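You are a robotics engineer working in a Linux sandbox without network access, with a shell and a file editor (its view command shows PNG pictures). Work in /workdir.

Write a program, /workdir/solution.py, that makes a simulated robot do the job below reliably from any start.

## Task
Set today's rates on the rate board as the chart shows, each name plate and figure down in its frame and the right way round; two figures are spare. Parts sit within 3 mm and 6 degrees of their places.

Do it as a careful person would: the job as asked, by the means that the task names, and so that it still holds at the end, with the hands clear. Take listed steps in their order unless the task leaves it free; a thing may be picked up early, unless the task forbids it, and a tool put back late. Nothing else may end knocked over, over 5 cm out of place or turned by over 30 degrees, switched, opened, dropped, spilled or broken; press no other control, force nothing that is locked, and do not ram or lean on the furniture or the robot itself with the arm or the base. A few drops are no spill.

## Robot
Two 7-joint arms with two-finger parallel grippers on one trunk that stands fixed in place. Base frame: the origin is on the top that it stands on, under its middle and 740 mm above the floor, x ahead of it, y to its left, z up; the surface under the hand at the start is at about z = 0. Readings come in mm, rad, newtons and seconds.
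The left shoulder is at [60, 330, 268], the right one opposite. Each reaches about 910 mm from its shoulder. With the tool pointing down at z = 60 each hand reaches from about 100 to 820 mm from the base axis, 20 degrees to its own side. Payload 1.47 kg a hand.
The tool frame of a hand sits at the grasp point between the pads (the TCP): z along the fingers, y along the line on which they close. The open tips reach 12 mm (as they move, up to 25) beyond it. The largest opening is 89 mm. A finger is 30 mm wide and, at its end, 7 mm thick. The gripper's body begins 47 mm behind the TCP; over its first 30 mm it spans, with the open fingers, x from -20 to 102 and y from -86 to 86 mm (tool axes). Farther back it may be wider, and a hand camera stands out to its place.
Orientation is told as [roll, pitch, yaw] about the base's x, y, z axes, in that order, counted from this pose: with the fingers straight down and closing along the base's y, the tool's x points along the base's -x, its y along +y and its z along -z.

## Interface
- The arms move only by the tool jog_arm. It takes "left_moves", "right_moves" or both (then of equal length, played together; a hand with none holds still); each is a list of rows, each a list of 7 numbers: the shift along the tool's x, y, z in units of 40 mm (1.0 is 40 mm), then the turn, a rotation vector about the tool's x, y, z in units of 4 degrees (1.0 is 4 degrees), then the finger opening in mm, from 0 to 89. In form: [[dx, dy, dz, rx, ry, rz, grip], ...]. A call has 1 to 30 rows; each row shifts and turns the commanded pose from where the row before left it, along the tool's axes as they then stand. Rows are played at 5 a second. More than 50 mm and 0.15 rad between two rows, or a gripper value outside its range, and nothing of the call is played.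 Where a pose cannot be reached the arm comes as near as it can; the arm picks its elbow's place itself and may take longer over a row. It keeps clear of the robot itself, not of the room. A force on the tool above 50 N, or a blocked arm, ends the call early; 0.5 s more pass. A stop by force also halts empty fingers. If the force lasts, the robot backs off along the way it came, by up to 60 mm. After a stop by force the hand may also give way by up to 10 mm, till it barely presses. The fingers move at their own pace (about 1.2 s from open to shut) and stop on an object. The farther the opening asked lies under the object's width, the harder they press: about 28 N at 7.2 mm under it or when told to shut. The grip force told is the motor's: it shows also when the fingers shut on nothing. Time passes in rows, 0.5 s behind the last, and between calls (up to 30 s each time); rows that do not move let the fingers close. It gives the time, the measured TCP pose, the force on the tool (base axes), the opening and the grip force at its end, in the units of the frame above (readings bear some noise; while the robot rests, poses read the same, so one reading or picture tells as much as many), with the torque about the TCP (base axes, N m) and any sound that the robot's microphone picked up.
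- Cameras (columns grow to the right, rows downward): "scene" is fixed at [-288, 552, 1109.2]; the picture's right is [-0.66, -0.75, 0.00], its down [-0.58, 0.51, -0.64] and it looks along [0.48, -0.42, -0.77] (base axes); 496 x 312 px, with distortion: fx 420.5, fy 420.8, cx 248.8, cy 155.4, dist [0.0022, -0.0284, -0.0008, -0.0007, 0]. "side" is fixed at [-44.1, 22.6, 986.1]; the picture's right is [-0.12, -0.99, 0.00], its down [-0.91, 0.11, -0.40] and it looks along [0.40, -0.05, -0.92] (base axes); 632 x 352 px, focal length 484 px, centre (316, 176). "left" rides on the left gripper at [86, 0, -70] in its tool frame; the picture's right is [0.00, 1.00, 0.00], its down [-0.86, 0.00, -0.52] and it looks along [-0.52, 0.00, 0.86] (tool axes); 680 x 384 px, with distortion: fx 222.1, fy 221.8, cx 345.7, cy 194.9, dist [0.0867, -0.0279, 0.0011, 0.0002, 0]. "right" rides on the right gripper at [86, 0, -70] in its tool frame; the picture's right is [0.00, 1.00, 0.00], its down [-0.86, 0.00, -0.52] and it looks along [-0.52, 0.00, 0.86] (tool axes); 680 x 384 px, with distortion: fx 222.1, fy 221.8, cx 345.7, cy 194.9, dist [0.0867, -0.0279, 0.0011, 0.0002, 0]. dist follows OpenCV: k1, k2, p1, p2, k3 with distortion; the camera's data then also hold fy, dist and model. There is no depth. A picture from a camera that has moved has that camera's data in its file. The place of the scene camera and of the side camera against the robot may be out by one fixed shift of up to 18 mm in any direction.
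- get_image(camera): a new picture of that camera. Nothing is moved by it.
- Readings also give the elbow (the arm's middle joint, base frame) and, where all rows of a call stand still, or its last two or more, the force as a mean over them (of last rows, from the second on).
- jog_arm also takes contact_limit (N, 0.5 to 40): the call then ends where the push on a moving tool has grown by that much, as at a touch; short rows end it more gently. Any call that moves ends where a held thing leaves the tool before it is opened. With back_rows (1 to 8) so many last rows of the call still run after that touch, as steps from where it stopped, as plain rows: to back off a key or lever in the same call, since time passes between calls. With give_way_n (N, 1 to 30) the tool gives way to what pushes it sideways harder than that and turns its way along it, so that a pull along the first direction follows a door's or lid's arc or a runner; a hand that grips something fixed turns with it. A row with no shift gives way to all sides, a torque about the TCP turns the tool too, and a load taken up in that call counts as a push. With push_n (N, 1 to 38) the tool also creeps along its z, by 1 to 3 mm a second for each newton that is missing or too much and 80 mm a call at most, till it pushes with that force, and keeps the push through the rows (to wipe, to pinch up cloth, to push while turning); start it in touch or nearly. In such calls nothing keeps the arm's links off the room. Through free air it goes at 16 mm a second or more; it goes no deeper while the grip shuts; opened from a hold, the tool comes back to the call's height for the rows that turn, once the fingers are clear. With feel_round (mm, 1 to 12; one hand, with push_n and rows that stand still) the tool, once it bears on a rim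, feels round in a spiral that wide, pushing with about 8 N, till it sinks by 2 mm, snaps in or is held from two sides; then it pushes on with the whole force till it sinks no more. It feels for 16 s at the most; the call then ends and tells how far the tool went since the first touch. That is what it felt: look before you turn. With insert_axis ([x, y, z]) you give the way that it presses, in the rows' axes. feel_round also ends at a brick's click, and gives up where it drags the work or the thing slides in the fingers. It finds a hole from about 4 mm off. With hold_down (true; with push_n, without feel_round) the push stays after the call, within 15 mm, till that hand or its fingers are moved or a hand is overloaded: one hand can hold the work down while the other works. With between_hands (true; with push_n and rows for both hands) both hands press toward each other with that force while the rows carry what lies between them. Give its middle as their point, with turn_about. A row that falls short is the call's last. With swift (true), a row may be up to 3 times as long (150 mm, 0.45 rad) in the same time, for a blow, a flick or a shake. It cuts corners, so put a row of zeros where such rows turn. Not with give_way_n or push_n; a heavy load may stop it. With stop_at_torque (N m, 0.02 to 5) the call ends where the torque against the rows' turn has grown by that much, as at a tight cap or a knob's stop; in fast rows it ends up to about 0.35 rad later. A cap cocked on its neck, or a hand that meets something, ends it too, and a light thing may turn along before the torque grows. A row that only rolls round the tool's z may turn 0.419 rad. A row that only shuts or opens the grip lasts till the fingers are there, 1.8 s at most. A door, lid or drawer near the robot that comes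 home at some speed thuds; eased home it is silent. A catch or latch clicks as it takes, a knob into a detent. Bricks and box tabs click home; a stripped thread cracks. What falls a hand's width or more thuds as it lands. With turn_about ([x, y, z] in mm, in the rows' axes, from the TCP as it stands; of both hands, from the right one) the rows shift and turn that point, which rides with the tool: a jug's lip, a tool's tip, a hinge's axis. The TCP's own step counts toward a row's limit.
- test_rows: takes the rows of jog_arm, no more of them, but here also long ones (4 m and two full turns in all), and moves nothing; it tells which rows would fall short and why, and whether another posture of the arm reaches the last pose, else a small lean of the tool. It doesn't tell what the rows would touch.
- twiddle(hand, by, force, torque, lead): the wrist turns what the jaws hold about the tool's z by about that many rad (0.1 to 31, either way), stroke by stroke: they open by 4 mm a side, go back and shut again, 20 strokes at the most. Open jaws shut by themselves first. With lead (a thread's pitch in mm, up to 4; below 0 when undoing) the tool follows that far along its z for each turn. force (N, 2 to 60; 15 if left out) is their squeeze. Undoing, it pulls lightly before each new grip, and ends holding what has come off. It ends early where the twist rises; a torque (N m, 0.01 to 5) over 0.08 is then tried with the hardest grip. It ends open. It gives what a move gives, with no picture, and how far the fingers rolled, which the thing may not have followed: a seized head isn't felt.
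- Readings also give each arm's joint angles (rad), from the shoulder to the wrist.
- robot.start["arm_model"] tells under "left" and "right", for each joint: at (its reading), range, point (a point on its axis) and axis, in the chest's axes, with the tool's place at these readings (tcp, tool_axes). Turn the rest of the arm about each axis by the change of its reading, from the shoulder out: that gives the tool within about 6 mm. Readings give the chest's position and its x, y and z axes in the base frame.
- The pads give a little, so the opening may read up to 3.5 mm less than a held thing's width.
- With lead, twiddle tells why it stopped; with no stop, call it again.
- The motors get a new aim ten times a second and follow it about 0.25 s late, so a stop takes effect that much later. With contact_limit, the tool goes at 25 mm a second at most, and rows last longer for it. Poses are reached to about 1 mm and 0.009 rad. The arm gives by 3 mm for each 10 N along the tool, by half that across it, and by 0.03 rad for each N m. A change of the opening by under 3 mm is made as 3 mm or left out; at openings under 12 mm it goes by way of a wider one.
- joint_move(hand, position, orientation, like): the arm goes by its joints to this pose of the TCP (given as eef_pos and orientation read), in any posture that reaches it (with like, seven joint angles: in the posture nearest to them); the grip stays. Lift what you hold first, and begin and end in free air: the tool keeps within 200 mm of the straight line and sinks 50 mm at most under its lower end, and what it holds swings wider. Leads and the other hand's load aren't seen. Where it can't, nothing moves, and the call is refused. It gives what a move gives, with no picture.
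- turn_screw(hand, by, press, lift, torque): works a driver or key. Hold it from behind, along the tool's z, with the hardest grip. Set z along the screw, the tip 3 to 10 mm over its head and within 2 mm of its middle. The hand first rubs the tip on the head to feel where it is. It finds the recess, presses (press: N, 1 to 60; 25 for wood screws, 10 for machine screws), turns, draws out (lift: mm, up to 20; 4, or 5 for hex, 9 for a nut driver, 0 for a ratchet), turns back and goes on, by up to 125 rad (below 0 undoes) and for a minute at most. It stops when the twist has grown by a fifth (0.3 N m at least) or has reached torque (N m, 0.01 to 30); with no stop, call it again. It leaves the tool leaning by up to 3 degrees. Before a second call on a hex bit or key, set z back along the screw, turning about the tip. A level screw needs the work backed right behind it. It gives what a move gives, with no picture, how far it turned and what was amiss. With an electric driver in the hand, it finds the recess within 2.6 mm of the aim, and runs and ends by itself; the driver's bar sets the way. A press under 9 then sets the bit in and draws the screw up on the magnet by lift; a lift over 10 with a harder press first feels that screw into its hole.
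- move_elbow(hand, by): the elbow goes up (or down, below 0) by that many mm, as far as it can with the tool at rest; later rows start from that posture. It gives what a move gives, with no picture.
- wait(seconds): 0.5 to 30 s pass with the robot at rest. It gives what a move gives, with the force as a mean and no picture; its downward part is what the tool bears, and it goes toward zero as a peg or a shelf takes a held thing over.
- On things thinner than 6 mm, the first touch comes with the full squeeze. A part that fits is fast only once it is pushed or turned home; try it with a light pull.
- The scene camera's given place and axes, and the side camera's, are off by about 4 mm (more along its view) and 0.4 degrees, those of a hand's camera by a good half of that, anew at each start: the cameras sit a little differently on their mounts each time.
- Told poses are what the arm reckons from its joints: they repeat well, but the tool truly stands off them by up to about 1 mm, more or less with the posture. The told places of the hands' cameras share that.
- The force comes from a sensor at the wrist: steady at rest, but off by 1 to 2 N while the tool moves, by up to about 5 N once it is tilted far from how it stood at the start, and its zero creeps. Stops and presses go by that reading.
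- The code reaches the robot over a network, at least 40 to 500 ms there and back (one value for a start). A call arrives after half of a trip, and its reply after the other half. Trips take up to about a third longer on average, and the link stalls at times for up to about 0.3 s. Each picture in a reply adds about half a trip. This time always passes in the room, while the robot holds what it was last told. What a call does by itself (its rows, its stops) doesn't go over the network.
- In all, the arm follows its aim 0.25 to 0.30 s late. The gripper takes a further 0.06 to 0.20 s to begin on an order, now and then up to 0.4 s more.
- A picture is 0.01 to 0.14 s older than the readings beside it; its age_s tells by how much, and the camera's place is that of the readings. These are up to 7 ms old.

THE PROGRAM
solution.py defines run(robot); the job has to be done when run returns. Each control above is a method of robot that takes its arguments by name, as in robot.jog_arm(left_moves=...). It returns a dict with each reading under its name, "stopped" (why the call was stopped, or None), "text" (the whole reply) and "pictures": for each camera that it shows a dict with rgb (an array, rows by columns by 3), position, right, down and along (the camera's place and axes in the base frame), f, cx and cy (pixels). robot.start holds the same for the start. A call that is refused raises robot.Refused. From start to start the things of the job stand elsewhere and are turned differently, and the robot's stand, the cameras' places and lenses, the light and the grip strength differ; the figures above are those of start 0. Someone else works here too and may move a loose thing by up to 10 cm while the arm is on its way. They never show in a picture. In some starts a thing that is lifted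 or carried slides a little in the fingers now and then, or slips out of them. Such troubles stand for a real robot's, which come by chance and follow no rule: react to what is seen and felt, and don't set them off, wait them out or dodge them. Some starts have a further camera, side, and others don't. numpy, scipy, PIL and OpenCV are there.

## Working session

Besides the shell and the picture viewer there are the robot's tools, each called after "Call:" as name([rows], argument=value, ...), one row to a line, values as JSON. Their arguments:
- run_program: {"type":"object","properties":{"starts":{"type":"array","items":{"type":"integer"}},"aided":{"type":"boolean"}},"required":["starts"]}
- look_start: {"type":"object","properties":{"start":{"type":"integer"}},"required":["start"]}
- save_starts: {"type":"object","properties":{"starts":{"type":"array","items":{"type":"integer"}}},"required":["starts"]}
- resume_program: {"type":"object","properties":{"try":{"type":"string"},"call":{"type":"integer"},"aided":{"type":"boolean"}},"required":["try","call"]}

Start 0 reads:
clock: 0.0
left_eef_pos: [462.5, 1.6, 255.2]
left_orientation: [0.0, 0.0, 0.0]
left_contact_force: [0.0, 0.0, 0.0]
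left_torque: [0.0, 0.0, 0.0]
left_finger_gap: 88.8
left_grip_force: 0.0
left_joint angles: [0.482, 0.154, 0.218, 1.78, -0.035, 1.211, -2.433]
left_elbow: [139.0, 275.9, 550.1]
right_eef_pos: [384.0, -365.8, 297.8]
right_orientation: [0.002, 0.0, -0.004]
right_contact_force: [0.0, 0.0, 0.0]
right_torque: [0.0, 0.0, 0.0]
right_finger_gap: 88.8
right_grip_force: 0.0
right_joint angles: [-0.967, -0.691, 0.635, 2.307, 0.393, 1.433, 2.637]
right_elbow: [-2.0, -184.9, 521.1]
chest position: [-0.0, -0.0, 268.1]
chest axes: [[1.0, 0.0, 0.0], [0.0, 1.0, 0.0], [0.0, 0.0, 1.0]]
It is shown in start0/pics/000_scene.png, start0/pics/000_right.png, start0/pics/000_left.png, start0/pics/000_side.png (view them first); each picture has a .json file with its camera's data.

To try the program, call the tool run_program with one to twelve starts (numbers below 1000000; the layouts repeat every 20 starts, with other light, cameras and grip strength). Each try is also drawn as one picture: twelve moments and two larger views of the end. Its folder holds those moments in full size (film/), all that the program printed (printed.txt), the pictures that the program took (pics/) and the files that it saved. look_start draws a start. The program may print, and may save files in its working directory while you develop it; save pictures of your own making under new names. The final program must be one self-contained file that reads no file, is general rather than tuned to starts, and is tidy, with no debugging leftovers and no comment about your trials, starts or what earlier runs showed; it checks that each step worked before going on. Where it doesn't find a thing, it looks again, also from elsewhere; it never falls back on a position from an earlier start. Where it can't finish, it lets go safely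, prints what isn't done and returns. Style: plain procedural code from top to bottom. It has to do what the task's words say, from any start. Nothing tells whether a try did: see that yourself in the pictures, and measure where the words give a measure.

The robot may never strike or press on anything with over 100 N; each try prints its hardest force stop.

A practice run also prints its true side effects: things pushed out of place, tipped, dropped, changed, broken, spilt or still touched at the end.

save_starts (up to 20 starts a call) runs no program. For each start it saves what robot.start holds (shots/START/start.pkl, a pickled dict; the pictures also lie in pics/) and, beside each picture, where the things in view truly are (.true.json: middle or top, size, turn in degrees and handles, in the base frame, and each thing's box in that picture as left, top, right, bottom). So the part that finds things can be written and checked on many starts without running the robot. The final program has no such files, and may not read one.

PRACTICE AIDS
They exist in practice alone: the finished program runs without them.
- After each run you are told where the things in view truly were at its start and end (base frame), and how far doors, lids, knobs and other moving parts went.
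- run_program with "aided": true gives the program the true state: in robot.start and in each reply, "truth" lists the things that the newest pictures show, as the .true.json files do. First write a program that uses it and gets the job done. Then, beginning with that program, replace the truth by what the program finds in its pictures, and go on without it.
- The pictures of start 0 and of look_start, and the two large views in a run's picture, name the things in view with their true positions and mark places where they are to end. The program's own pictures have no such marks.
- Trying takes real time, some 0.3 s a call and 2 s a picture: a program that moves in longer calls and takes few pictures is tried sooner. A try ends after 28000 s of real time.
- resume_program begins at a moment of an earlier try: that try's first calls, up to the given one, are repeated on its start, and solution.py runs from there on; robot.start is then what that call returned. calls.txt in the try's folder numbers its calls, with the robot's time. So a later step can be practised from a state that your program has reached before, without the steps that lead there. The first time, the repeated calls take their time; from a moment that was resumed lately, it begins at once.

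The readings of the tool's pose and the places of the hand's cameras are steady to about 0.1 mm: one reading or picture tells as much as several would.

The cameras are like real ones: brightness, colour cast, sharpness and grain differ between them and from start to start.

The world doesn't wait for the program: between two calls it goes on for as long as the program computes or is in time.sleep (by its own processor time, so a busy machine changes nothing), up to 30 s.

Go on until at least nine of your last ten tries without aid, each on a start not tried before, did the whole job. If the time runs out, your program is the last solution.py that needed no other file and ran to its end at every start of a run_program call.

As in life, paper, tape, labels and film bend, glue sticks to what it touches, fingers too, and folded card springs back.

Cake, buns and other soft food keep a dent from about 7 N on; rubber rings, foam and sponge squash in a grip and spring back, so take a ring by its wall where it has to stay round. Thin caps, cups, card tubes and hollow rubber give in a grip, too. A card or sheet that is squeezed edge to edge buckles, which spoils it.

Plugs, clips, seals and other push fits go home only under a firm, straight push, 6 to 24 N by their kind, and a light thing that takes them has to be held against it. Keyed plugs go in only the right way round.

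```bash
cd /workdir; ls -laR . | head -50; cat start0/pics/*.json
```

```text
.:
total 16
drwxr-xr-x  4 agent agent 4096 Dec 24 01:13 .
drwxr-xr-x 22 root  root  4096 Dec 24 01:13 ..
drwxr-xr-x  2 agent agent 4096 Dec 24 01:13 pics
drwxr-xr-x  3 agent agent 4096 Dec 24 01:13 start0

./pics:
total 8
drwxr-xr-x 2 agent agent 4096 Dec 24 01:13 .
drwxr-xr-x 4 agent agent 4096 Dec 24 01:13 ..

./start0:
total 12
drwxr-xr-x 3 agent agent 4096 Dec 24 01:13 .
drwxr-xr-x 4 agent agent 4096 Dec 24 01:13 ..
drwxr-xr-x 2 agent agent 4096 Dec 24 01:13 pics

./start0/pics:
total 1264
drwxr-xr-x 2 agent agent   4096 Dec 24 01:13 .
drwxr-xr-x 3 agent agent   4096 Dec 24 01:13 ..
-rw-r--r-- 1 agent agent    269 Jan  1  1970 000_left.json
-rw-r--r-- 1 agent agent 331357 Jan  1  1970 000_left.png
-rw-r--r-- 1 agent agent    271 Jan  1  1970 000_right.json
-rw-r--r-- 1 agent agent 333816 Jan  1  1970 000_right.png
-rw-r--r-- 1 agent agent    277 Jan  1  1970 000_scene.json
-rw-r--r-- 1 agent agent 234901 Jan  1  1970 000_scene.png
-rw-r--r-- 1 agent agent    192 Jan  1  1970 000_side.json
-rw-r--r-- 1 agent agent 361718 Jan  1  1970 000_side.png
{"position": [376.5, 2.0, 326.0], "right": [-0.0003, 1.0, -0.0009], "down": [0.8561, 0.0008, 0.5169], "along": [0.5169, -0.0006, -0.8561], "f": 222.1, "cx": 345.7, "cy": 194.9, "fy": 221.8, "dist": [0.0867, -0.0279, 0.0011, 0.0002, 0], "model": "radial", "age_s": 0.03}{"position": [298.2, -366.5, 368.0], "right": [0.0019, 1.0, 0.001], "down": [0.8562, -0.0022, 0.5168], "along": [0.5167, -0.0002, -0.8562], "f": 222.1, "cx": 345.7, "cy": 194.9, "fy": 221.8, "dist": [0.0867, -0.0279, 0.0011, 0.0002, 0], "model": "radial", "age_s": 0.035}{"position": [-288.0, 552.0, 1109.2], "right": [-0.6612, -0.7502, 0.0], "down": [-0.5793, 0.5106, -0.6353], "along":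 [0.4766, -0.4201, -0.7722], "f": 420.5, "cx": 248.8, "cy": 155.4, "fy": 420.8, "dist": [0.0022, -0.0284, -0.0008, -0.0007, 0], "model": "radial", "age_s": 0.04}{"position": [-44.1, 22.6, 986.1], "right": [-0.1223, -0.9925, 0.0], "down": [-0.9091, 0.112, -0.4011], "along": [0.3981, -0.049, -0.916], "f": 483.6, "cx": 316.0, "cy": 176.0, "age_s": 0.021}
```

View /workdir/start0/pics/000_scene.png

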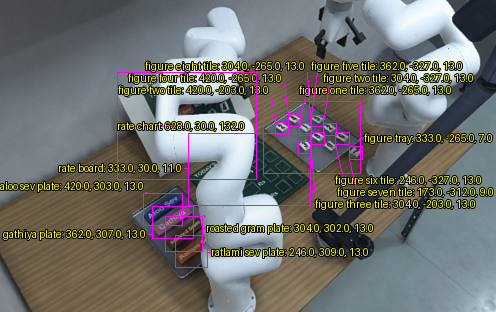

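View /workdir/start0/pics/000_right.png

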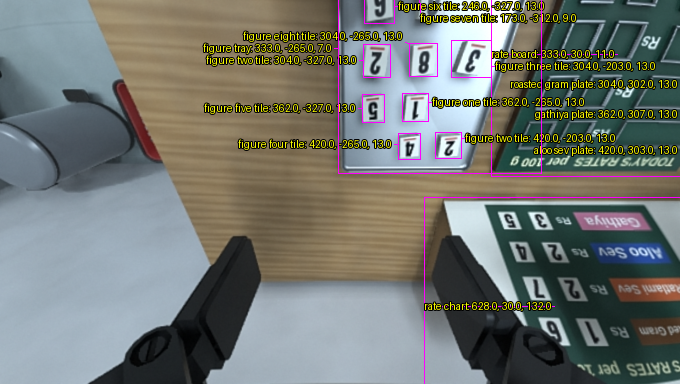

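View /workdir/start0/pics/000_left.png

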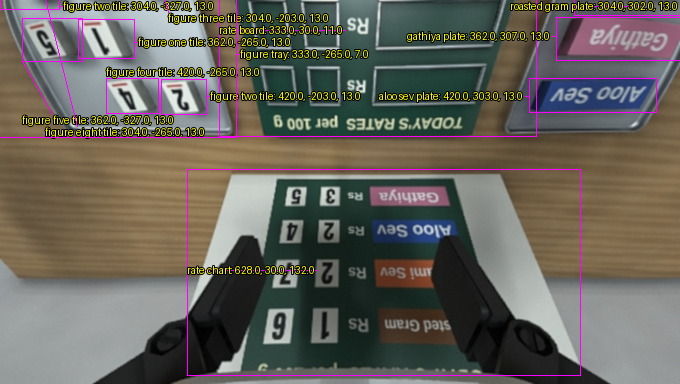

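View /workdir/start0/pics/000_side.png

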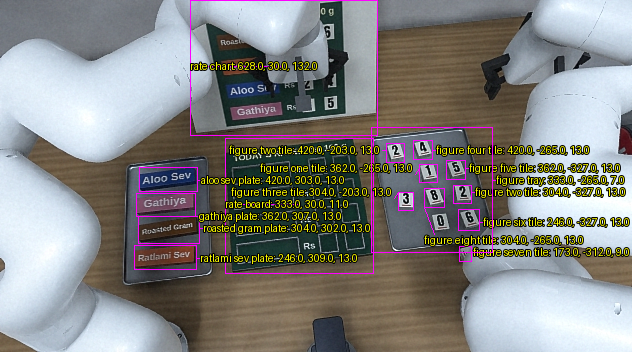

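Call:
save_starts(starts=[0,1,2,3,4,5,6,7,8,9,10,11,12,13,14,15,16,17,18,19])

```text
shots/0: start.pkl, pics/000_scene.true.json, pics/000_right.true.json, pics/000_left.true.json, pics/000_side.true.json
shots/1: start.pkl, pics/000_scene.true.json, pics/000_right.true.json, pics/000_left.true.json, pics/000_side.true.json
shots/2: start.pkl, pics/000_scene.true.json, pics/000_right.true.json, pics/000_left.true.json, pics/000_side.true.json
shots/3: start.pkl, pics/000_scene.true.json, pics/000_right.true.json, pics/000_left.true.json, pics/000_side.true.json
shots/4: start.pkl, pics/000_scene.true.json, pics/000_right.true.json, pics/000_left.true.json, pics/000_side.true.json
shots/5: start.pkl, pics/000_scene.true.json, pics/000_right.true.json, pics/000_left.true.json, pics/000_side.true.json
shots/6: start.pkl, pics/000_scene.true.json, pics/000_right.true.json, pics/000_left.true.json, pics/000_side.true.json
shots/7: start.pkl, pics/000_scene.true.json, pics/000_right.true.json, pics/000_left.true.json, pics/000_side.true.json
shots/8: start.pkl, pics/000_scene.true.json, pics/000_right.true.json, pics/000_left.true.json, pics/000_side.true.json
shots/9: start.pkl, pics/000_scene.true.json, pics/000_right.true.json, pics/000_left.true.json, pics/000_side.true.json
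shots/10: start.pkl, pics/000_scene.true.json, pics/000_right.true.json, pics/000_left.true.json, pics/000_side.true.json
shots/11: start.pkl, pics/000_scene.true.json, pics/000_right.true.json, pics/000_left.true.json, pics/000_side.true.json
shots/12: start.pkl, pics/000_scene.true.json, pics/000_right.true.json, pics/000_left.true.json, pics/000_side.true.json
shots/13: start.pkl, pics/000_scene.true.json, pics/000_right.true.json, pics/000_left.true.json, pics/000_side.true.json
shots/14: start.pkl, pics/000_scene.true.json, pics/000_right.true.json, pics/000_left.true.json, pics/000_side.true.json
shots/15: start.pkl, pics/000_scene.true.json, pics/000_right.true.json, pics/000_left.true.json, pics/000_side.true.json
shots/16: start.pkl, pics/000_scene.true.json, pics/000_right.true.json, pics/000_left.true.json, pics/000_side.true.json
shots/17: start.pkl, pics/000_scene.true.json, pics/000_right.true.json, pics/000_left.true.json, pics/000_side.true.json
shots/18: start.pkl, pics/000_scene.true.json, pics/000_right.true.json, pics/000_left.true.json, pics/000_side.true.json
shots/19: start.pkl, pics/000_scene.true.json, pics/000_right.true.json, pics/000_left.true.json, pics/000_side.true.json
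```

```bash
cd /workdir; ls -R shots/0 shots/1 pics; cat shots/0/pics/000_side.true.json; echo; python3 -c "
import pickle
d=pickle.load(open('shots/0/start.pkl','rb'))
for k,v in d.items():
    if k=='pictures':
        for c,p in v.items(): print(c,{a:(b if a!='rgb' else b.shape) for a,b in p.items()})
    else: print(k,repr(v))
"; nproc; free -g; python3 -V; pip list 2>/dev/null; fc-list | head
```

```text
pics:

shots/0:
pics
start.pkl

shots/0/pics:
000_left.json
000_left.png
000_left.true.json
000_right.json
000_right.png
000_right.true.json
000_scene.json
000_scene.png
000_scene.true.json
000_side.json
000_side.png
000_side.true.json

shots/1:
pics
start.pkl

shots/1/pics:
000_left.json
000_left.png
000_left.true.json
000_right.json
000_right.png
000_right.true.json
000_scene.json
000_scene.png
000_scene.true.json
000_side.json
000_side.png
000_side.true.json
{"time_s": 0.0, "things": [{"name": "rate board", "centre": [333.0, 30.0, 11.0], "size": [290.0, 270.0, 22.0], "yaw": -90.0, "tilt": 0, "foot_top_z": [0.0, 22.0], "box": [225, 138, 373, 273]}, {"name": "roasted gram plate", "centre": [304.0, 302.0, 13.0], "size": [120.0, 34.0, 18.0], "yaw": -88.0, "tilt": 0, "foot_top_z": [4.0, 22.0], "box": [138, 216, 199, 243]}, {"name": "ratlami sev plate", "centre": [246.0, 309.0, 13.0], "size": [120.0, 34.0, 18.0], "yaw": -92.0, "tilt": 0, "foot_top_z": [4.0, 22.0], "box": [134, 245, 196, 269]}, {"name": "aloo sev plate", "centre": [420.0, 303.0, 13.0], "size": [120.0, 34.0, 18.0], "yaw": -89.0, "tilt": 0, "foot_top_z": [4.0, 22.0], "box": [139, 167, 197, 191]}, {"name": "gathiya plate", "centre": [362.0, 307.0, 13.0], "size": [120.0, 34.0, 18.0], "yaw": -91.0, "tilt": 0, "foot_top_z": [4.0, 22.0], "box": [136, 193, 195, 216]}, {"name": "figure one tile", "centre": [362.0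, -265.0, 13.0], "size": [30.0, 34.0, 18.0], "yaw": -88.0, "tilt": 0, "foot_top_z": [4.0, 22.0], "box": [419, 164, 437, 182]}, {"name": "figure six tile", "centre": [246.0, -327.0, 13.0], "size": [30.0, 34.0, 18.0], "yaw": -83.0, "tilt": 0, "foot_top_z": [4.0, 22.0], "box": [458, 209, 479, 230]}, {"name": "figure two tile", "centre": [420.0, -203.0, 13.0], "size": [30.0, 34.0, 18.0], "yaw": -85.0, "tilt": 0, "foot_top_z": [4.0, 22.0], "box": [386, 143, 404, 162]}, {"name": "figure seven tile", "centre": [173.0, -312.0, 9.0], "size": [30.0, 34.0, 18.0], "yaw": -172.0, "tilt": 0, "foot_top_z": [0.0, 18.0], "box": [459, 246, 471, 261]}, {"name": "figure two tile", "centre": [304.0, -327.0, 13.0], "size": [30.0, 34.0, 18.0], "yaw": -94.0, "tilt": 0, "foot_top_z": [4.0, 22.0], "box": [453, 185, 471, 203]}, {"name": "figure four tile", "centre": [420.0, -265.0, 13.0], "size": [30.0, 34.0, 18.0], "yaw": -83.0, "tilt": 0, "foot_top_z": [4.0, 22.0], "box": [413, 140, 432, 159]}, {"name": "figure three tile", "centre": [304.0, -203.0, 13.0], "size": [30.0, 34.0, 18.0], "yaw": -99.0, "tilt": 0, "foot_top_z": [4.0, 22.0], "box": [398, 192, 413, 210]}, {"name": "figure five tile", "centre": [362.0, -327.0, 13.0], "size": [30.0, 34.0, 18.0], "yaw": -84.0, "tilt": 0, "foot_top_z": [4.0, 22.0], "box": [446, 160, 465, 179]}, {"name": "rate chart", "centre": [628.0, 30.0, 132.0], "size": [420.0, 201.0, 265.0], "yaw": -90.0, "tilt": 0, "foot_top_z": [0.0, 265.0], "box": [190, 0, 377, 135]}, {"name": "figure eight tile", "centre": [304.0, -265.0, 13.0], "size": [30.0, 34.0, 18.0], "yaw": -85.0, "tilt": 0, "foot_top_z": [4.0, 22.0], "box": [424, 188, 444, 207]}, {"name": "figure tray", "centre": [333.0, -265.0, 7.0], "size": [220.0, 270.0, 13.0], "yaw": -90.0, "tilt": 0, "foot_top_z": [0.0,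 13.0], "box": [371, 127, 492, 252]}]}
stopped None
text 'clock: 0.0\nleft_eef_pos: [462.5, 1.6, 255.2]\nleft_orientation: [0.0, 0.0, 0.0]\nleft_contact_force: [0.0, 0.0, 0.0]\nleft_torque: [0.0, 0.0, 0.0]\nleft_finger_gap: 88.8\nleft_grip_force: 0.0\nleft_joint angles: [0.482, 0.154, 0.218, 1.78, -0.035, 1.211, -2.433]\nleft_elbow: [139.0, 275.9, 550.1]\nright_eef_pos: [384.0, -365.8, 297.8]\nright_orientation: [0.002, 0.0, -0.004]\nright_contact_force: [0.0, 0.0, 0.0]\nright_torque: [0.0, 0.0, 0.0]\nright_finger_gap: 88.8\nright_grip_force: 0.0\nright_joint angles: [-0.967, -0.691, 0.635, 2.307, 0.393, 1.433, 2.637]\nright_elbow: [-2.0, -184.9, 521.1]\nchest position: [-0.0, -0.0, 268.1]\nchest axes: [[1.0, 0.0, 0.0], [0.0, 1.0, 0.0], [0.0, 0.0, 1.0]]'
clock 0.0
left_eef_pos [462.5, 1.6, 255.2]
left_orientation [0.0, 0.0, 0.0]
left_contact_force [0.0, 0.0, 0.0]
left_torque [0.0, 0.0, 0.0]
left_finger_gap 88.8
left_grip_force 0.0
left_joint angles [0.482, 0.154, 0.218, 1.78, -0.035, 1.211, -2.433]
left_elbow [139.0, 275.9, 550.1]
right_eef_pos [384.0, -365.8, 297.8]
right_orientation [0.002, 0.0, -0.004]
right_contact_force [0.0, 0.0, 0.0]
right_torque [0.0, 0.0, 0.0]
right_finger_gap 88.8
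right_grip_force 0.0
right_joint angles [-0.967, -0.691, 0.635, 2.307, 0.393, 1.433, 2.637]
right_elbow [-2.0, -184.9, 521.1]
chest position [-0.0, -0.0, 268.1]
chest axes [[1.0, 0.0, 0.0], [0.0, 1.0, 0.0], [0.0, 0.0, 1.0]]
scene {'position': array([-288. ,  552. , 1109.2]), 'right': array([-0.6612, -0.7502,  0.    ]), 'down': array([-0.5793,  0.5106, -0.6353]), 'along': array([ 0.4766, -0.4201, -0.7722]), 'f': 420.5, 'cx': 248.8, 'cy': 155.4, 'fy': 420.8, 'dist': array([ 0.0022, -0.0284, -0.0008, -0.0007,  0.    ]), 'model': 'radial', 'age_s': 0.04, 'rgb': (312, 496, 3)}
right {'position': array([ 298.2, -366.5,  368. ]), 'right': array([0.0019, 1.    , 0.001 ]), 'down': array([ 0.8562, -0.0022,  0.5168]), 'along': array([ 5.167e-01, -2.000e-04, -8.562e-01]), 'f': 222.1, 'cx': 345.7, 'cy': 194.9, 'fy': 221.8, 'dist': array([ 0.0867, -0.0279,  0.0011,  0.0002,  0.    ]), 'model': 'radial', 'age_s': 0.035, 'rgb': (384, 680, 3)}
left {'position': array([376.5,   2. , 326. ]), 'right': array([-3.e-04,  1.e+00, -9.e-04]), 'down': array([8.561e-01, 8.000e-04, 5.169e-01]), 'along': array([ 5.169e-01, -6.000e-04, -8.561e-01]), 'f': 222.1, 'cx': 345.7, 'cy': 194.9, 'fy': 221.8, 'dist': array([ 0.0867, -0.0279,  0.0011,  0.0002,  0.    ]), 'model': 'radial', 'age_s': 0.03, 'rgb': (384, 680, 3)}
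side {'position': array([-44.1,  22.6, 986.1]), 'right': array([-0.1223, -0.9925,  0.    ]), 'down': array([-0.9091,  0.112 , -0.4011]), 'along': array([ 0.3981, -0.049 , -0.916 ]), 'f': 483.6, 'cx': 316.0, 'cy': 176.0, 'age_s': 0.021, 'rgb': (352, 632, 3)}
arm_model {'left': {'at': [0.48119, 0.15359, 0.21869, 1.77971, -0.03526, 1.21196, -2.43212], 'range': [[-3.05433, 3.05433], [-2.02458, 2.05949], [-3.05433, 3.05433], [-0.05236, 3.15905], [-3.05433, 3.05433], [-1.65806, 3.10669], [-3.05433, 3.05433]], 'point': [[60.0, 330.0, 0.0], [60.0, 330.0, 0.0], [99.8, 309.2, 289.6], [139.4, 275.7, 281.7], [405.0, 51.1, 234.0], [405.0, 51.1, 234.0], [462.7, 1.5, 137.0]], 'axis': [[0.0, 0.0, -1.0], [0.4628, 0.8865, 0.0], [-0.1357, 0.0708, -0.9882], [0.6419, 0.7661, -0.0332], [-0.7101, 0.6102, 0.3511], [0.6517, 0.7585, -0.0002], [0.0001, 0.0001, 1.0]], 'slides': [False, False, False, False, False, False, False], 'tcp': [462.6, 1.5, -12.8], 'tool_axes': [[-1.0, 0.0004, 0.0001], [0.0004, 1.0, -0.0001], [-0.0001, -0.0001, -1.0]]}, 'right': {'at': [-0.96709, -0.69132, 0.63443, 2.3075, 0.39287, 1.43379, 2.63649], 'range': [[-3.05433, 3.05433], [-2.02458, 2.05949], [-3.05433, 3.05433], [-0.05236, 3.15905], [-3.05433, 3.05433], [-1.65806, 3.10669], [-3.05433, 3.05433]], 'point': [[60.0, -330.0, 0.0], [60.0, -330.0, 0.0], [-46.0, -176.2, 225.8], [-1.9, -185.4, 252.7], [317.5, -329.3, 276.7], [317.5, -329.3, 276.7], [383.9, -366.1, 179.6]], 'axis': [[0.0, 0.0, 1.0], [0.8233, 0.5676, 0.0], [-0.3619, 0.5249, 0.7704], [0.4038, 0.8331, -0.3779], [0.8655, -0.4818, -0.1373], [0.4866, 0.8736, 0.0015], [0.0001, 0.0016, -1.0]], 'slides': [False, False, False, False, False, False, False], 'tcp': [383.9, -365.9, 29.8], 'tool_axes': [[-1.0, 0.003, -0.0001], [0.003, 1.0, 0.0016], [0.0001, 0.0016, -1.0]]}}
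2
               total        used        free      shared  buff/cache   available
Mem:               3           0           3           0           0           3
Swap:              0           0           0
Python 3.13.15bash: fc-list: command not found
```

```bash
cd /workdir; cat > dev/mont.py <<'E'
import pickle,cv2,numpy as np
for cam in ['side','scene']:
  for part in range(2):
    ims=[]
    for s in range(part*10,part*10+10):
        d=pickle.load(open(f'shots/{s}/start.pkl','rb'))
        im=d['pictures'][cam]['rgb'] if cam in d['pictures'] else np.zeros((352,632,3),np.uint8)
        im=cv2.resize(im,(632,352))[:,:,::-1].copy()
        cv2.putText(im,str(s),(5,25),0,0.9,(0,0,255),2)
        ims.append(im)
    ims+= [ims[0]*0]*2
    cv2.imwrite(f'dev/m_{cam}{part}.png',np.vstack([np.hstack(ims[i*3:i*3+3]) for i in range(4)]))
E
python3 dev/mont.py
```

```text
(no output)
```

View /workdir/dev/m_side0.png

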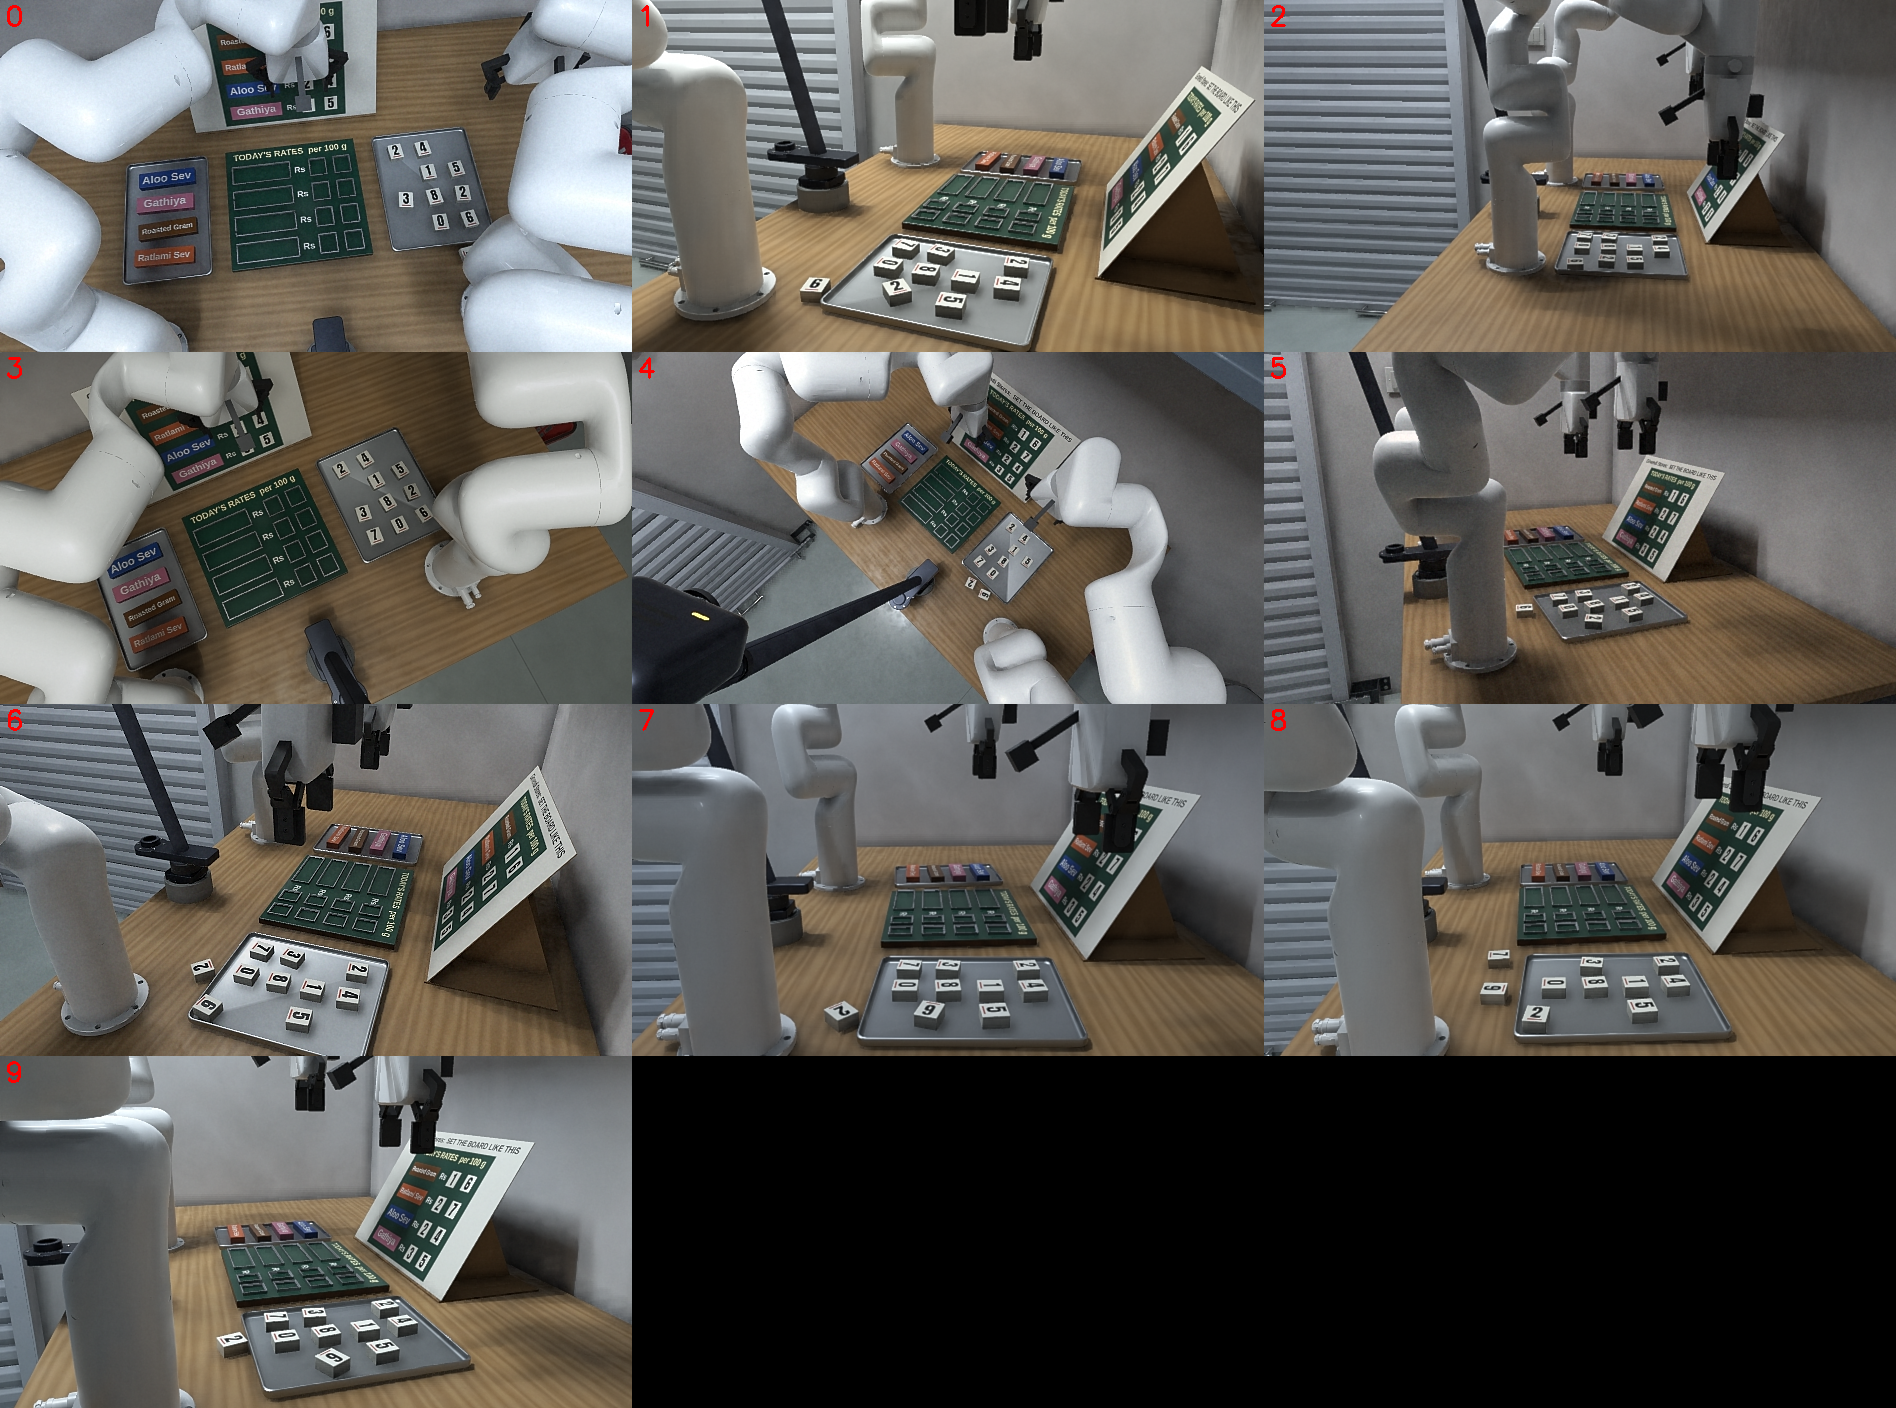

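View /workdir/dev/m_side1.png

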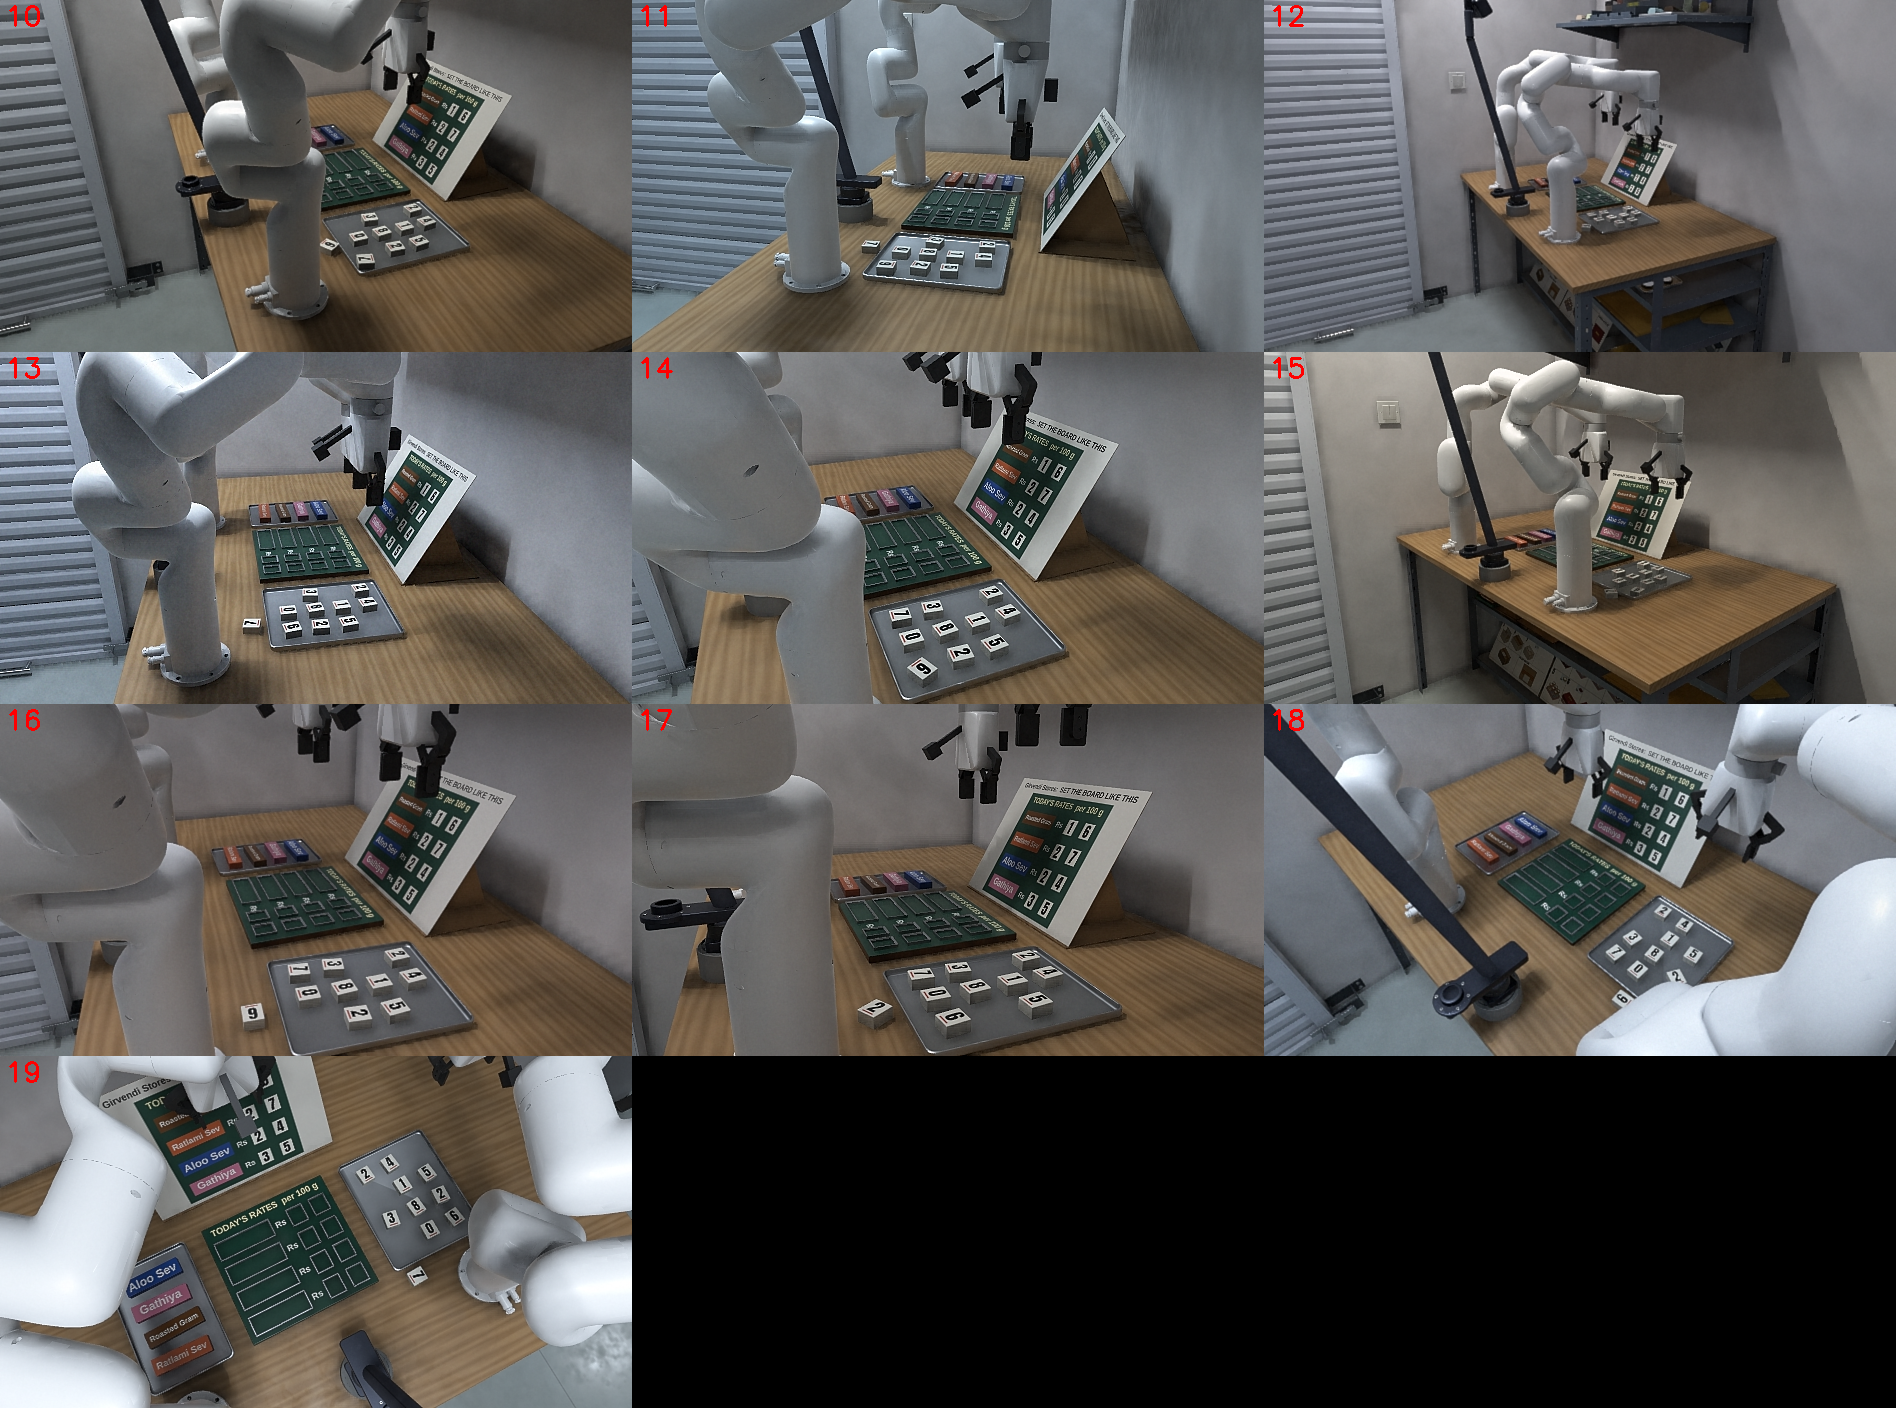

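```bash
cd /workdir; cat > dev/summ2.py <<'E'
import json,glob,pickle,numpy as np
for s in range(20):
    T={}
    for f in glob.glob(f'shots/{s}/pics/*.true.json'):
        for t in json.load(open(f))['things']:
            T[(t['name'],tuple(t['centre']))]=t
    d=pickle.load(open(f'shots/{s}/start.pkl','rb'))
    print('==',s,'L',np.round(d['left_eef_pos']),'R',np.round(d['right_eef_pos']), np.round(d['left_joint angles'],1),np.round(d['right_joint angles'],1))
    print('  ','; '.join('%s %d,%d,%d'%(t['name'].replace('figure ','').replace(' tile','').replace(' plate','').replace('rate ','')[:5],t['centre'][0],t['centre'][1],t['yaw']) for k,t in sorted(T.items()) if t['name'].split()[1] not in('eight','five','four','one','three') ))
E
python3 dev/summ2.py
```

```text
== 0 L [462.   2. 255.] R [ 384. -366.  298.] [ 0.5  0.2  0.2  1.8 -0.   1.2 -2.4] [-1.  -0.7  0.6  2.3  0.4  1.4  2.6]
   aloo  420,303,-89; seven 173,-312,-172; six 246,-327,-83; tray 333,-265,-90; two 304,-327,-94; two 420,-203,-85; gathi 362,307,-91; board 333,30,-90; chart 628,30,-90; ratla 246,309,-92; roast 304,302,-88
== 1 L [376. 110. 298.] R [ 389. -250.  351.] [ 1.  -0.3 -0.4  2.2 -0.1  1.3 -2.4] [ 1.3 -0.7 -0.7  2.1 -0.5  1.6 -2.4]
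   aloo  420,353,-89; seven 246,-153,-95; six 177,-295,12; tray 333,-215,-90; two 285,-271,43; two 420,-153,-85; gathi 362,357,-91; board 333,80,-90; chart 628,80,-90; ratla 246,359,-92; roast 304,352,-88
== 2 L [463.  -6. 338.] R [ 448. -458.  258.] [ 0.4  0.2  0.3  1.5 -0.   1.4 -2.4] [-1.3 -0.4  0.9  2.2  0.3  1.2  2.6]
   aloo  363,339,-87; seven 196,-203,-95; six 189,-350,-82; tray 283,-265,-90; two 254,-327,-94; two 370,-203,-85; gathi 305,341,-89; board 283,30,-90; chart 578,30,-90; ratla 189,340,-90; roast 247,334,-86
== 3 L [463. -11. 259.] R [ 461. -445.  263.] [ 0.6  0.2  0.1  1.7 -0.   1.2 -2.4] [-1.3 -0.3  0.9  2.1  0.3  1.2  2.6]
   aloo  370,303,-89; seven 196,-203,-95; six 196,-327,-83; tray 283,-265,-90; two 254,-327,-94; two 370,-203,-85; gathi 312,307,-91; board 283,30,-90; chart 578,30,-90; ratla 196,309,-92; roast 254,302,-88
== 4 L [423. 187. 254.] R [ 368. -130.  316.] [ 0.7 -0.3 -0.3  2.3 -0.1  1.2 -2.7] [ 1.1 -0.4 -0.4  2.2 -0.2  1.4 -2.4]
   aloo  370,403,-89; seven 196,-103,-95; six 123,-193,-160; tray 283,-165,-90; two 119,-132,108; two 370,-103,-85; gathi 312,407,-91; board 283,130,-90; chart 578,130,-90; ratla 196,409,-92; roast 254,402,-88
== 5 L [379.  99. 305.] R [ 380. -264.  350.] [ 0.8 -0.3 -0.1  2.1 -0.   1.3 -2.5] [ 1.3 -0.8 -0.7  2.1 -0.5  1.6 -2.4]
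   aloo  420,353,-89; seven 251,-171,-93; six 169,-194,-100; tray 339,-231,-88; two 285,-297,-115; two 424,-166,-83; gathi 362,357,-91; board 333,80,-90; chart 628,80,-90; ratla 246,359,-92; roast 304,352,-88
== 6 L [382.  87. 313.] R [ 375. -271.  333.] [ 0.8 -0.3 -0.2  2.1 -0.   1.3 -2.5] [ 1.2 -0.8 -0.7  2.2 -0.5  1.6 -2.4]
   aloo  420,353,-89; seven 246,-153,-95; six 223,-299,-102; tray 333,-215,-90; two 169,-225,134; two 420,-153,-85; gathi 362,357,-91; board 333,80,-90; chart 628,80,-90; ratla 246,359,-92; roast 304,352,-88
== 7 L [386.  69. 292.] R [ 473. -304.  244.] [ 0.7 -0.2 -0.   2.1 -0.   1.3 -2.5] [ 1.4 -0.5 -1.1  2.2 -0.5  1.3 -2.7]
   aloo  417,387,-86; seven 251,-169,-98; six 280,-293,160; tray 334,-235,-93; two 170,-285,-139; two 425,-178,-88; zero 248,-231,-94; gathi 358,387,-88; board 333,80,-90; ratla 242,383,-89; roast 301,379,-85
== 8 L [382.  88. 298.] R [ 436. -338.  298.] [ 0.8 -0.3 -0.2  2.1 -0.   1.3 -2.5] [ 1.1 -0.6 -0.9  2.2 -0.5  1.4 -2.7]
   aloo  420,353,-89; seven 171,-125,-88; six 170,-231,83; tray 341,-237,-94; two 228,-306,-12; two 432,-182,-89; gathi 362,357,-91; board 333,80,-90; chart 628,80,-90; ratla 246,359,-92; roast 304,352,-88
== 9 L [372. 125. 323.] R [ 418. -199.  277.] [ 1.1 -0.4 -0.4  2.1 -0.2  1.4 -2.4] [ 1.4 -0.5 -0.9  2.2 -0.4  1.3 -2.4]
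   aloo  420,353,-89; seven 246,-153,-95; six 291,-286,-152; tray 333,-215,-90; two 176,-198,-76; two 420,-153,-85; zero 246,-215,-91; gathi 362,357,-91; board 333,80,-90; ratla 246,359,-92; roast 304,352,-88
== 10 L [374. 115. 340.] R [ 352. -171.  328.] [ 1.1 -0.4 -0.4  2.1 -0.1  1.4 -2.4] [ 1.1 -0.6 -0.4  2.2 -0.2  1.4 -2.4]
   aloo  417,356,-88; seven 225,-294,74; six 175,-216,-147; tray 333,-215,-90; two 304,-277,-94; two 420,-153,-85; zero 246,-215,-91; gathi 359,359,-90; board 333,80,-90; ratla 243,359,-91; roast 301,353,-87
== 11 L [384.  76. 290.] R [ 441. -272.  265.] [ 0.7 -0.2 -0.   2.1 -0.   1.3 -2.5] [ 1.4 -0.7 -1.   2.2 -0.6  1.4 -2.5]
   aloo  370,353,-89; seven 120,-192,-85; six 188,-288,94; tray 283,-215,-90; two 254,-277,-94; two 370,-153,-85; gathi 312,357,-91; board 283,80,-90; chart 578,80,-90; ratla 196,359,-92; roast 254,352,-88
== 12 L [495.  88. 343.] R [ 410. -343.  315.] [ 0.2  0.1  0.3  1.6 -0.   1.4 -2.6] [-1.  -0.6  0.7  2.2  0.4  1.5  2.7]
   aloo  415,320,-91; seven 246,-203,-95; six 171,-298,-125; tray 333,-265,-90; two 304,-327,-94; two 420,-203,-85; gathi 357,327,-93; board 333,30,-90; chart 628,30,-90; ratla 241,334,-94; roast 299,324,-90
== 13 L [458.  70. 220.] R [ 404. -228.  281.] [ 0.5  0.   0.1  2.  -0.   1.1 -2.6] [ 1.3 -0.7 -0.8  2.3 -0.5  1.4 -2.4]
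   aloo  420,353,-89; seven 168,-244,79; six 246,-277,-83; tray 333,-215,-90; two 304,-277,-94; two 420,-153,-85; gathi 362,357,-91; board 333,80,-90; chart 628,80,-90; ratla 246,359,-92; roast 304,352,-88
== 14 L [389.  44. 323.] R [ 343. -190.  336.] [ 0.7 -0.1  0.   1.9  0.   1.4 -2.4] [ 1.1 -0.6 -0.4  2.2 -0.3  1.5 -2.4]
   aloo  370,353,-89; seven 196,-153,-95; six 190,-285,-156; tray 283,-215,-90; two 254,-277,-94; two 370,-153,-85; gathi 312,357,-91; board 283,80,-90; chart 578,80,-90; ratla 196,359,-92; roast 254,352,-88
== 15 L [389. -39. 295.] R [ 392. -362.  279.] [ 0.8  0.1  0.1  1.8 -0.   1.3 -2.3] [-1.  -0.7  0.7  2.3  0.4  1.4  2.7]
   aloo  419,261,-88; seven 175,-355,59; six 234,-403,104; tray 333,-315,-90; two 304,-377,-94; two 420,-253,-85; zero 246,-315,-91; gathi 361,264,-90; board 333,-20,-90; ratla 245,263,-91; roast 303,258,-87
== 16 L [379. 101. 321.] R [ 398. -235.  335.] [ 0.8 -0.3 -0.1  2.1 -0.   1.4 -2.5] [ 1.3 -0.7 -0.8  2.1 -0.4  1.5 -2.4]
   aloo  416,363,-88; seven 262,-177,-99; six 169,-250,176; tray 344,-245,-94; two 311,-305,-98; two 435,-189,-89; zero 257,-239,-95; gathi 358,366,-90; board 338,78,-89; ratla 242,367,-91; roast 300,360,-87
== 17 L [455.  85. 249.] R [ 387. -253.  350.] [ 0.5 -0.   0.1  2.   0.   1.2 -2.6] [ 1.3 -0.7 -0.7  2.1 -0.5  1.6 -2.4]
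   aloo  420,353,-89; seven 252,-164,-96; six 251,-288,-84; tray 338,-227,-91; two 169,-226,-60; two 426,-166,-86; gathi 362,357,-91; board 333,80,-90; chart 628,80,-90; ratla 246,359,-92; roast 304,352,-88
== 18 L [426. 181. 249.] R [ 419. -196.  284.] [ 0.7 -0.3 -0.3  2.3 -0.1  1.2 -2.7] [ 1.4 -0.5 -0.9  2.2 -0.4  1.3 -2.4]
   aloo  420,403,-89; seven 246,-103,-95; six 172,-188,4; tray 333,-165,-90; two 288,-235,-29; two 420,-103,-85; gathi 362,407,-91; board 333,130,-90; chart 628,130,-90; ratla 246,409,-92; roast 304,402,-88
== 19 L [462.  27. 343.] R [ 382. -373.  294.] [ 0.5  0.1  0.2  1.6 -0.   1.4 -2.5] [-0.9 -0.7  0.6  2.3  0.3  1.4  2.7]
   aloo  370,303,-89; seven 121,-190,-178; six 196,-327,-83; tray 283,-265,-90; two 254,-327,-94; two 370,-203,-85; gathi 312,307,-91; board 283,30,-90; chart 578,30,-90; ratla 196,309,-92; roast 254,302,-88
```

```bash
cd /workdir; cat > dev/mont.py <<'E'
import pickle,cv2,numpy as np
ims=[]
for s in [1,2,4,7,10,12,13,15,18]:
    d=pickle.load(open(f'shots/{s}/start.pkl','rb'))
    im=d['pictures']['left']['rgb'][::-1,::-1,::-1].copy()
    cv2.putText(im,str(s),(5,25),0,0.9,(0,0,255),2)
    ims.append(im)
    print({k:v for k,v in d['pictures']['left'].items() if k in('f','cx','cy','fy','dist','model')})
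cv2.imwrite(f'dev/m.png',np.vstack([np.hstack(ims[i*3:i*3+3]) for i in range(3)]))
E
python3 dev/mont.py
```

```text
{'f': 222.1, 'cx': 345.7, 'cy': 194.9, 'fy': 221.8, 'dist': array([ 0.0867, -0.0279,  0.0011,  0.0002,  0.    ]), 'model': 'radial'}
{'f': 222.1, 'cx': 345.7, 'cy': 194.9, 'fy': 221.8, 'dist': array([ 0.0867, -0.0279,  0.0011,  0.0002,  0.    ]), 'model': 'radial'}
{'f': 222.1, 'cx': 345.7, 'cy': 194.9, 'fy': 221.8, 'dist': array([ 0.0867, -0.0279,  0.0011,  0.0002,  0.    ]), 'model': 'radial'}
{'f': 222.1, 'cx': 345.7, 'cy': 194.9, 'fy': 221.8, 'dist': array([ 0.0867, -0.0279,  0.0011,  0.0002,  0.    ]), 'model': 'radial'}
{'f': 222.1, 'cx': 345.7, 'cy': 194.9, 'fy': 221.8, 'dist': array([ 0.0867, -0.0279,  0.0011,  0.0002,  0.    ]), 'model': 'radial'}
{'f': 222.1, 'cx': 345.7, 'cy': 194.9, 'fy': 221.8, 'dist': array([ 0.0867, -0.0279,  0.0011,  0.0002,  0.    ]), 'model': 'radial'}
{'f': 222.1, 'cx': 345.7, 'cy': 194.9, 'fy': 221.8, 'dist': array([ 0.0867, -0.0279,  0.0011,  0.0002,  0.    ]), 'model': 'radial'}
{'f': 222.1, 'cx': 345.7, 'cy': 194.9, 'fy': 221.8, 'dist': array([ 0.0867, -0.0279,  0.0011,  0.0002,  0.    ]), 'model': 'radial'}
{'f': 222.1, 'cx': 345.7, 'cy': 194.9, 'fy': 221.8, 'dist': array([ 0.0867, -0.0279,  0.0011,  0.0002,  0.    ]), 'model': 'radial'}
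```

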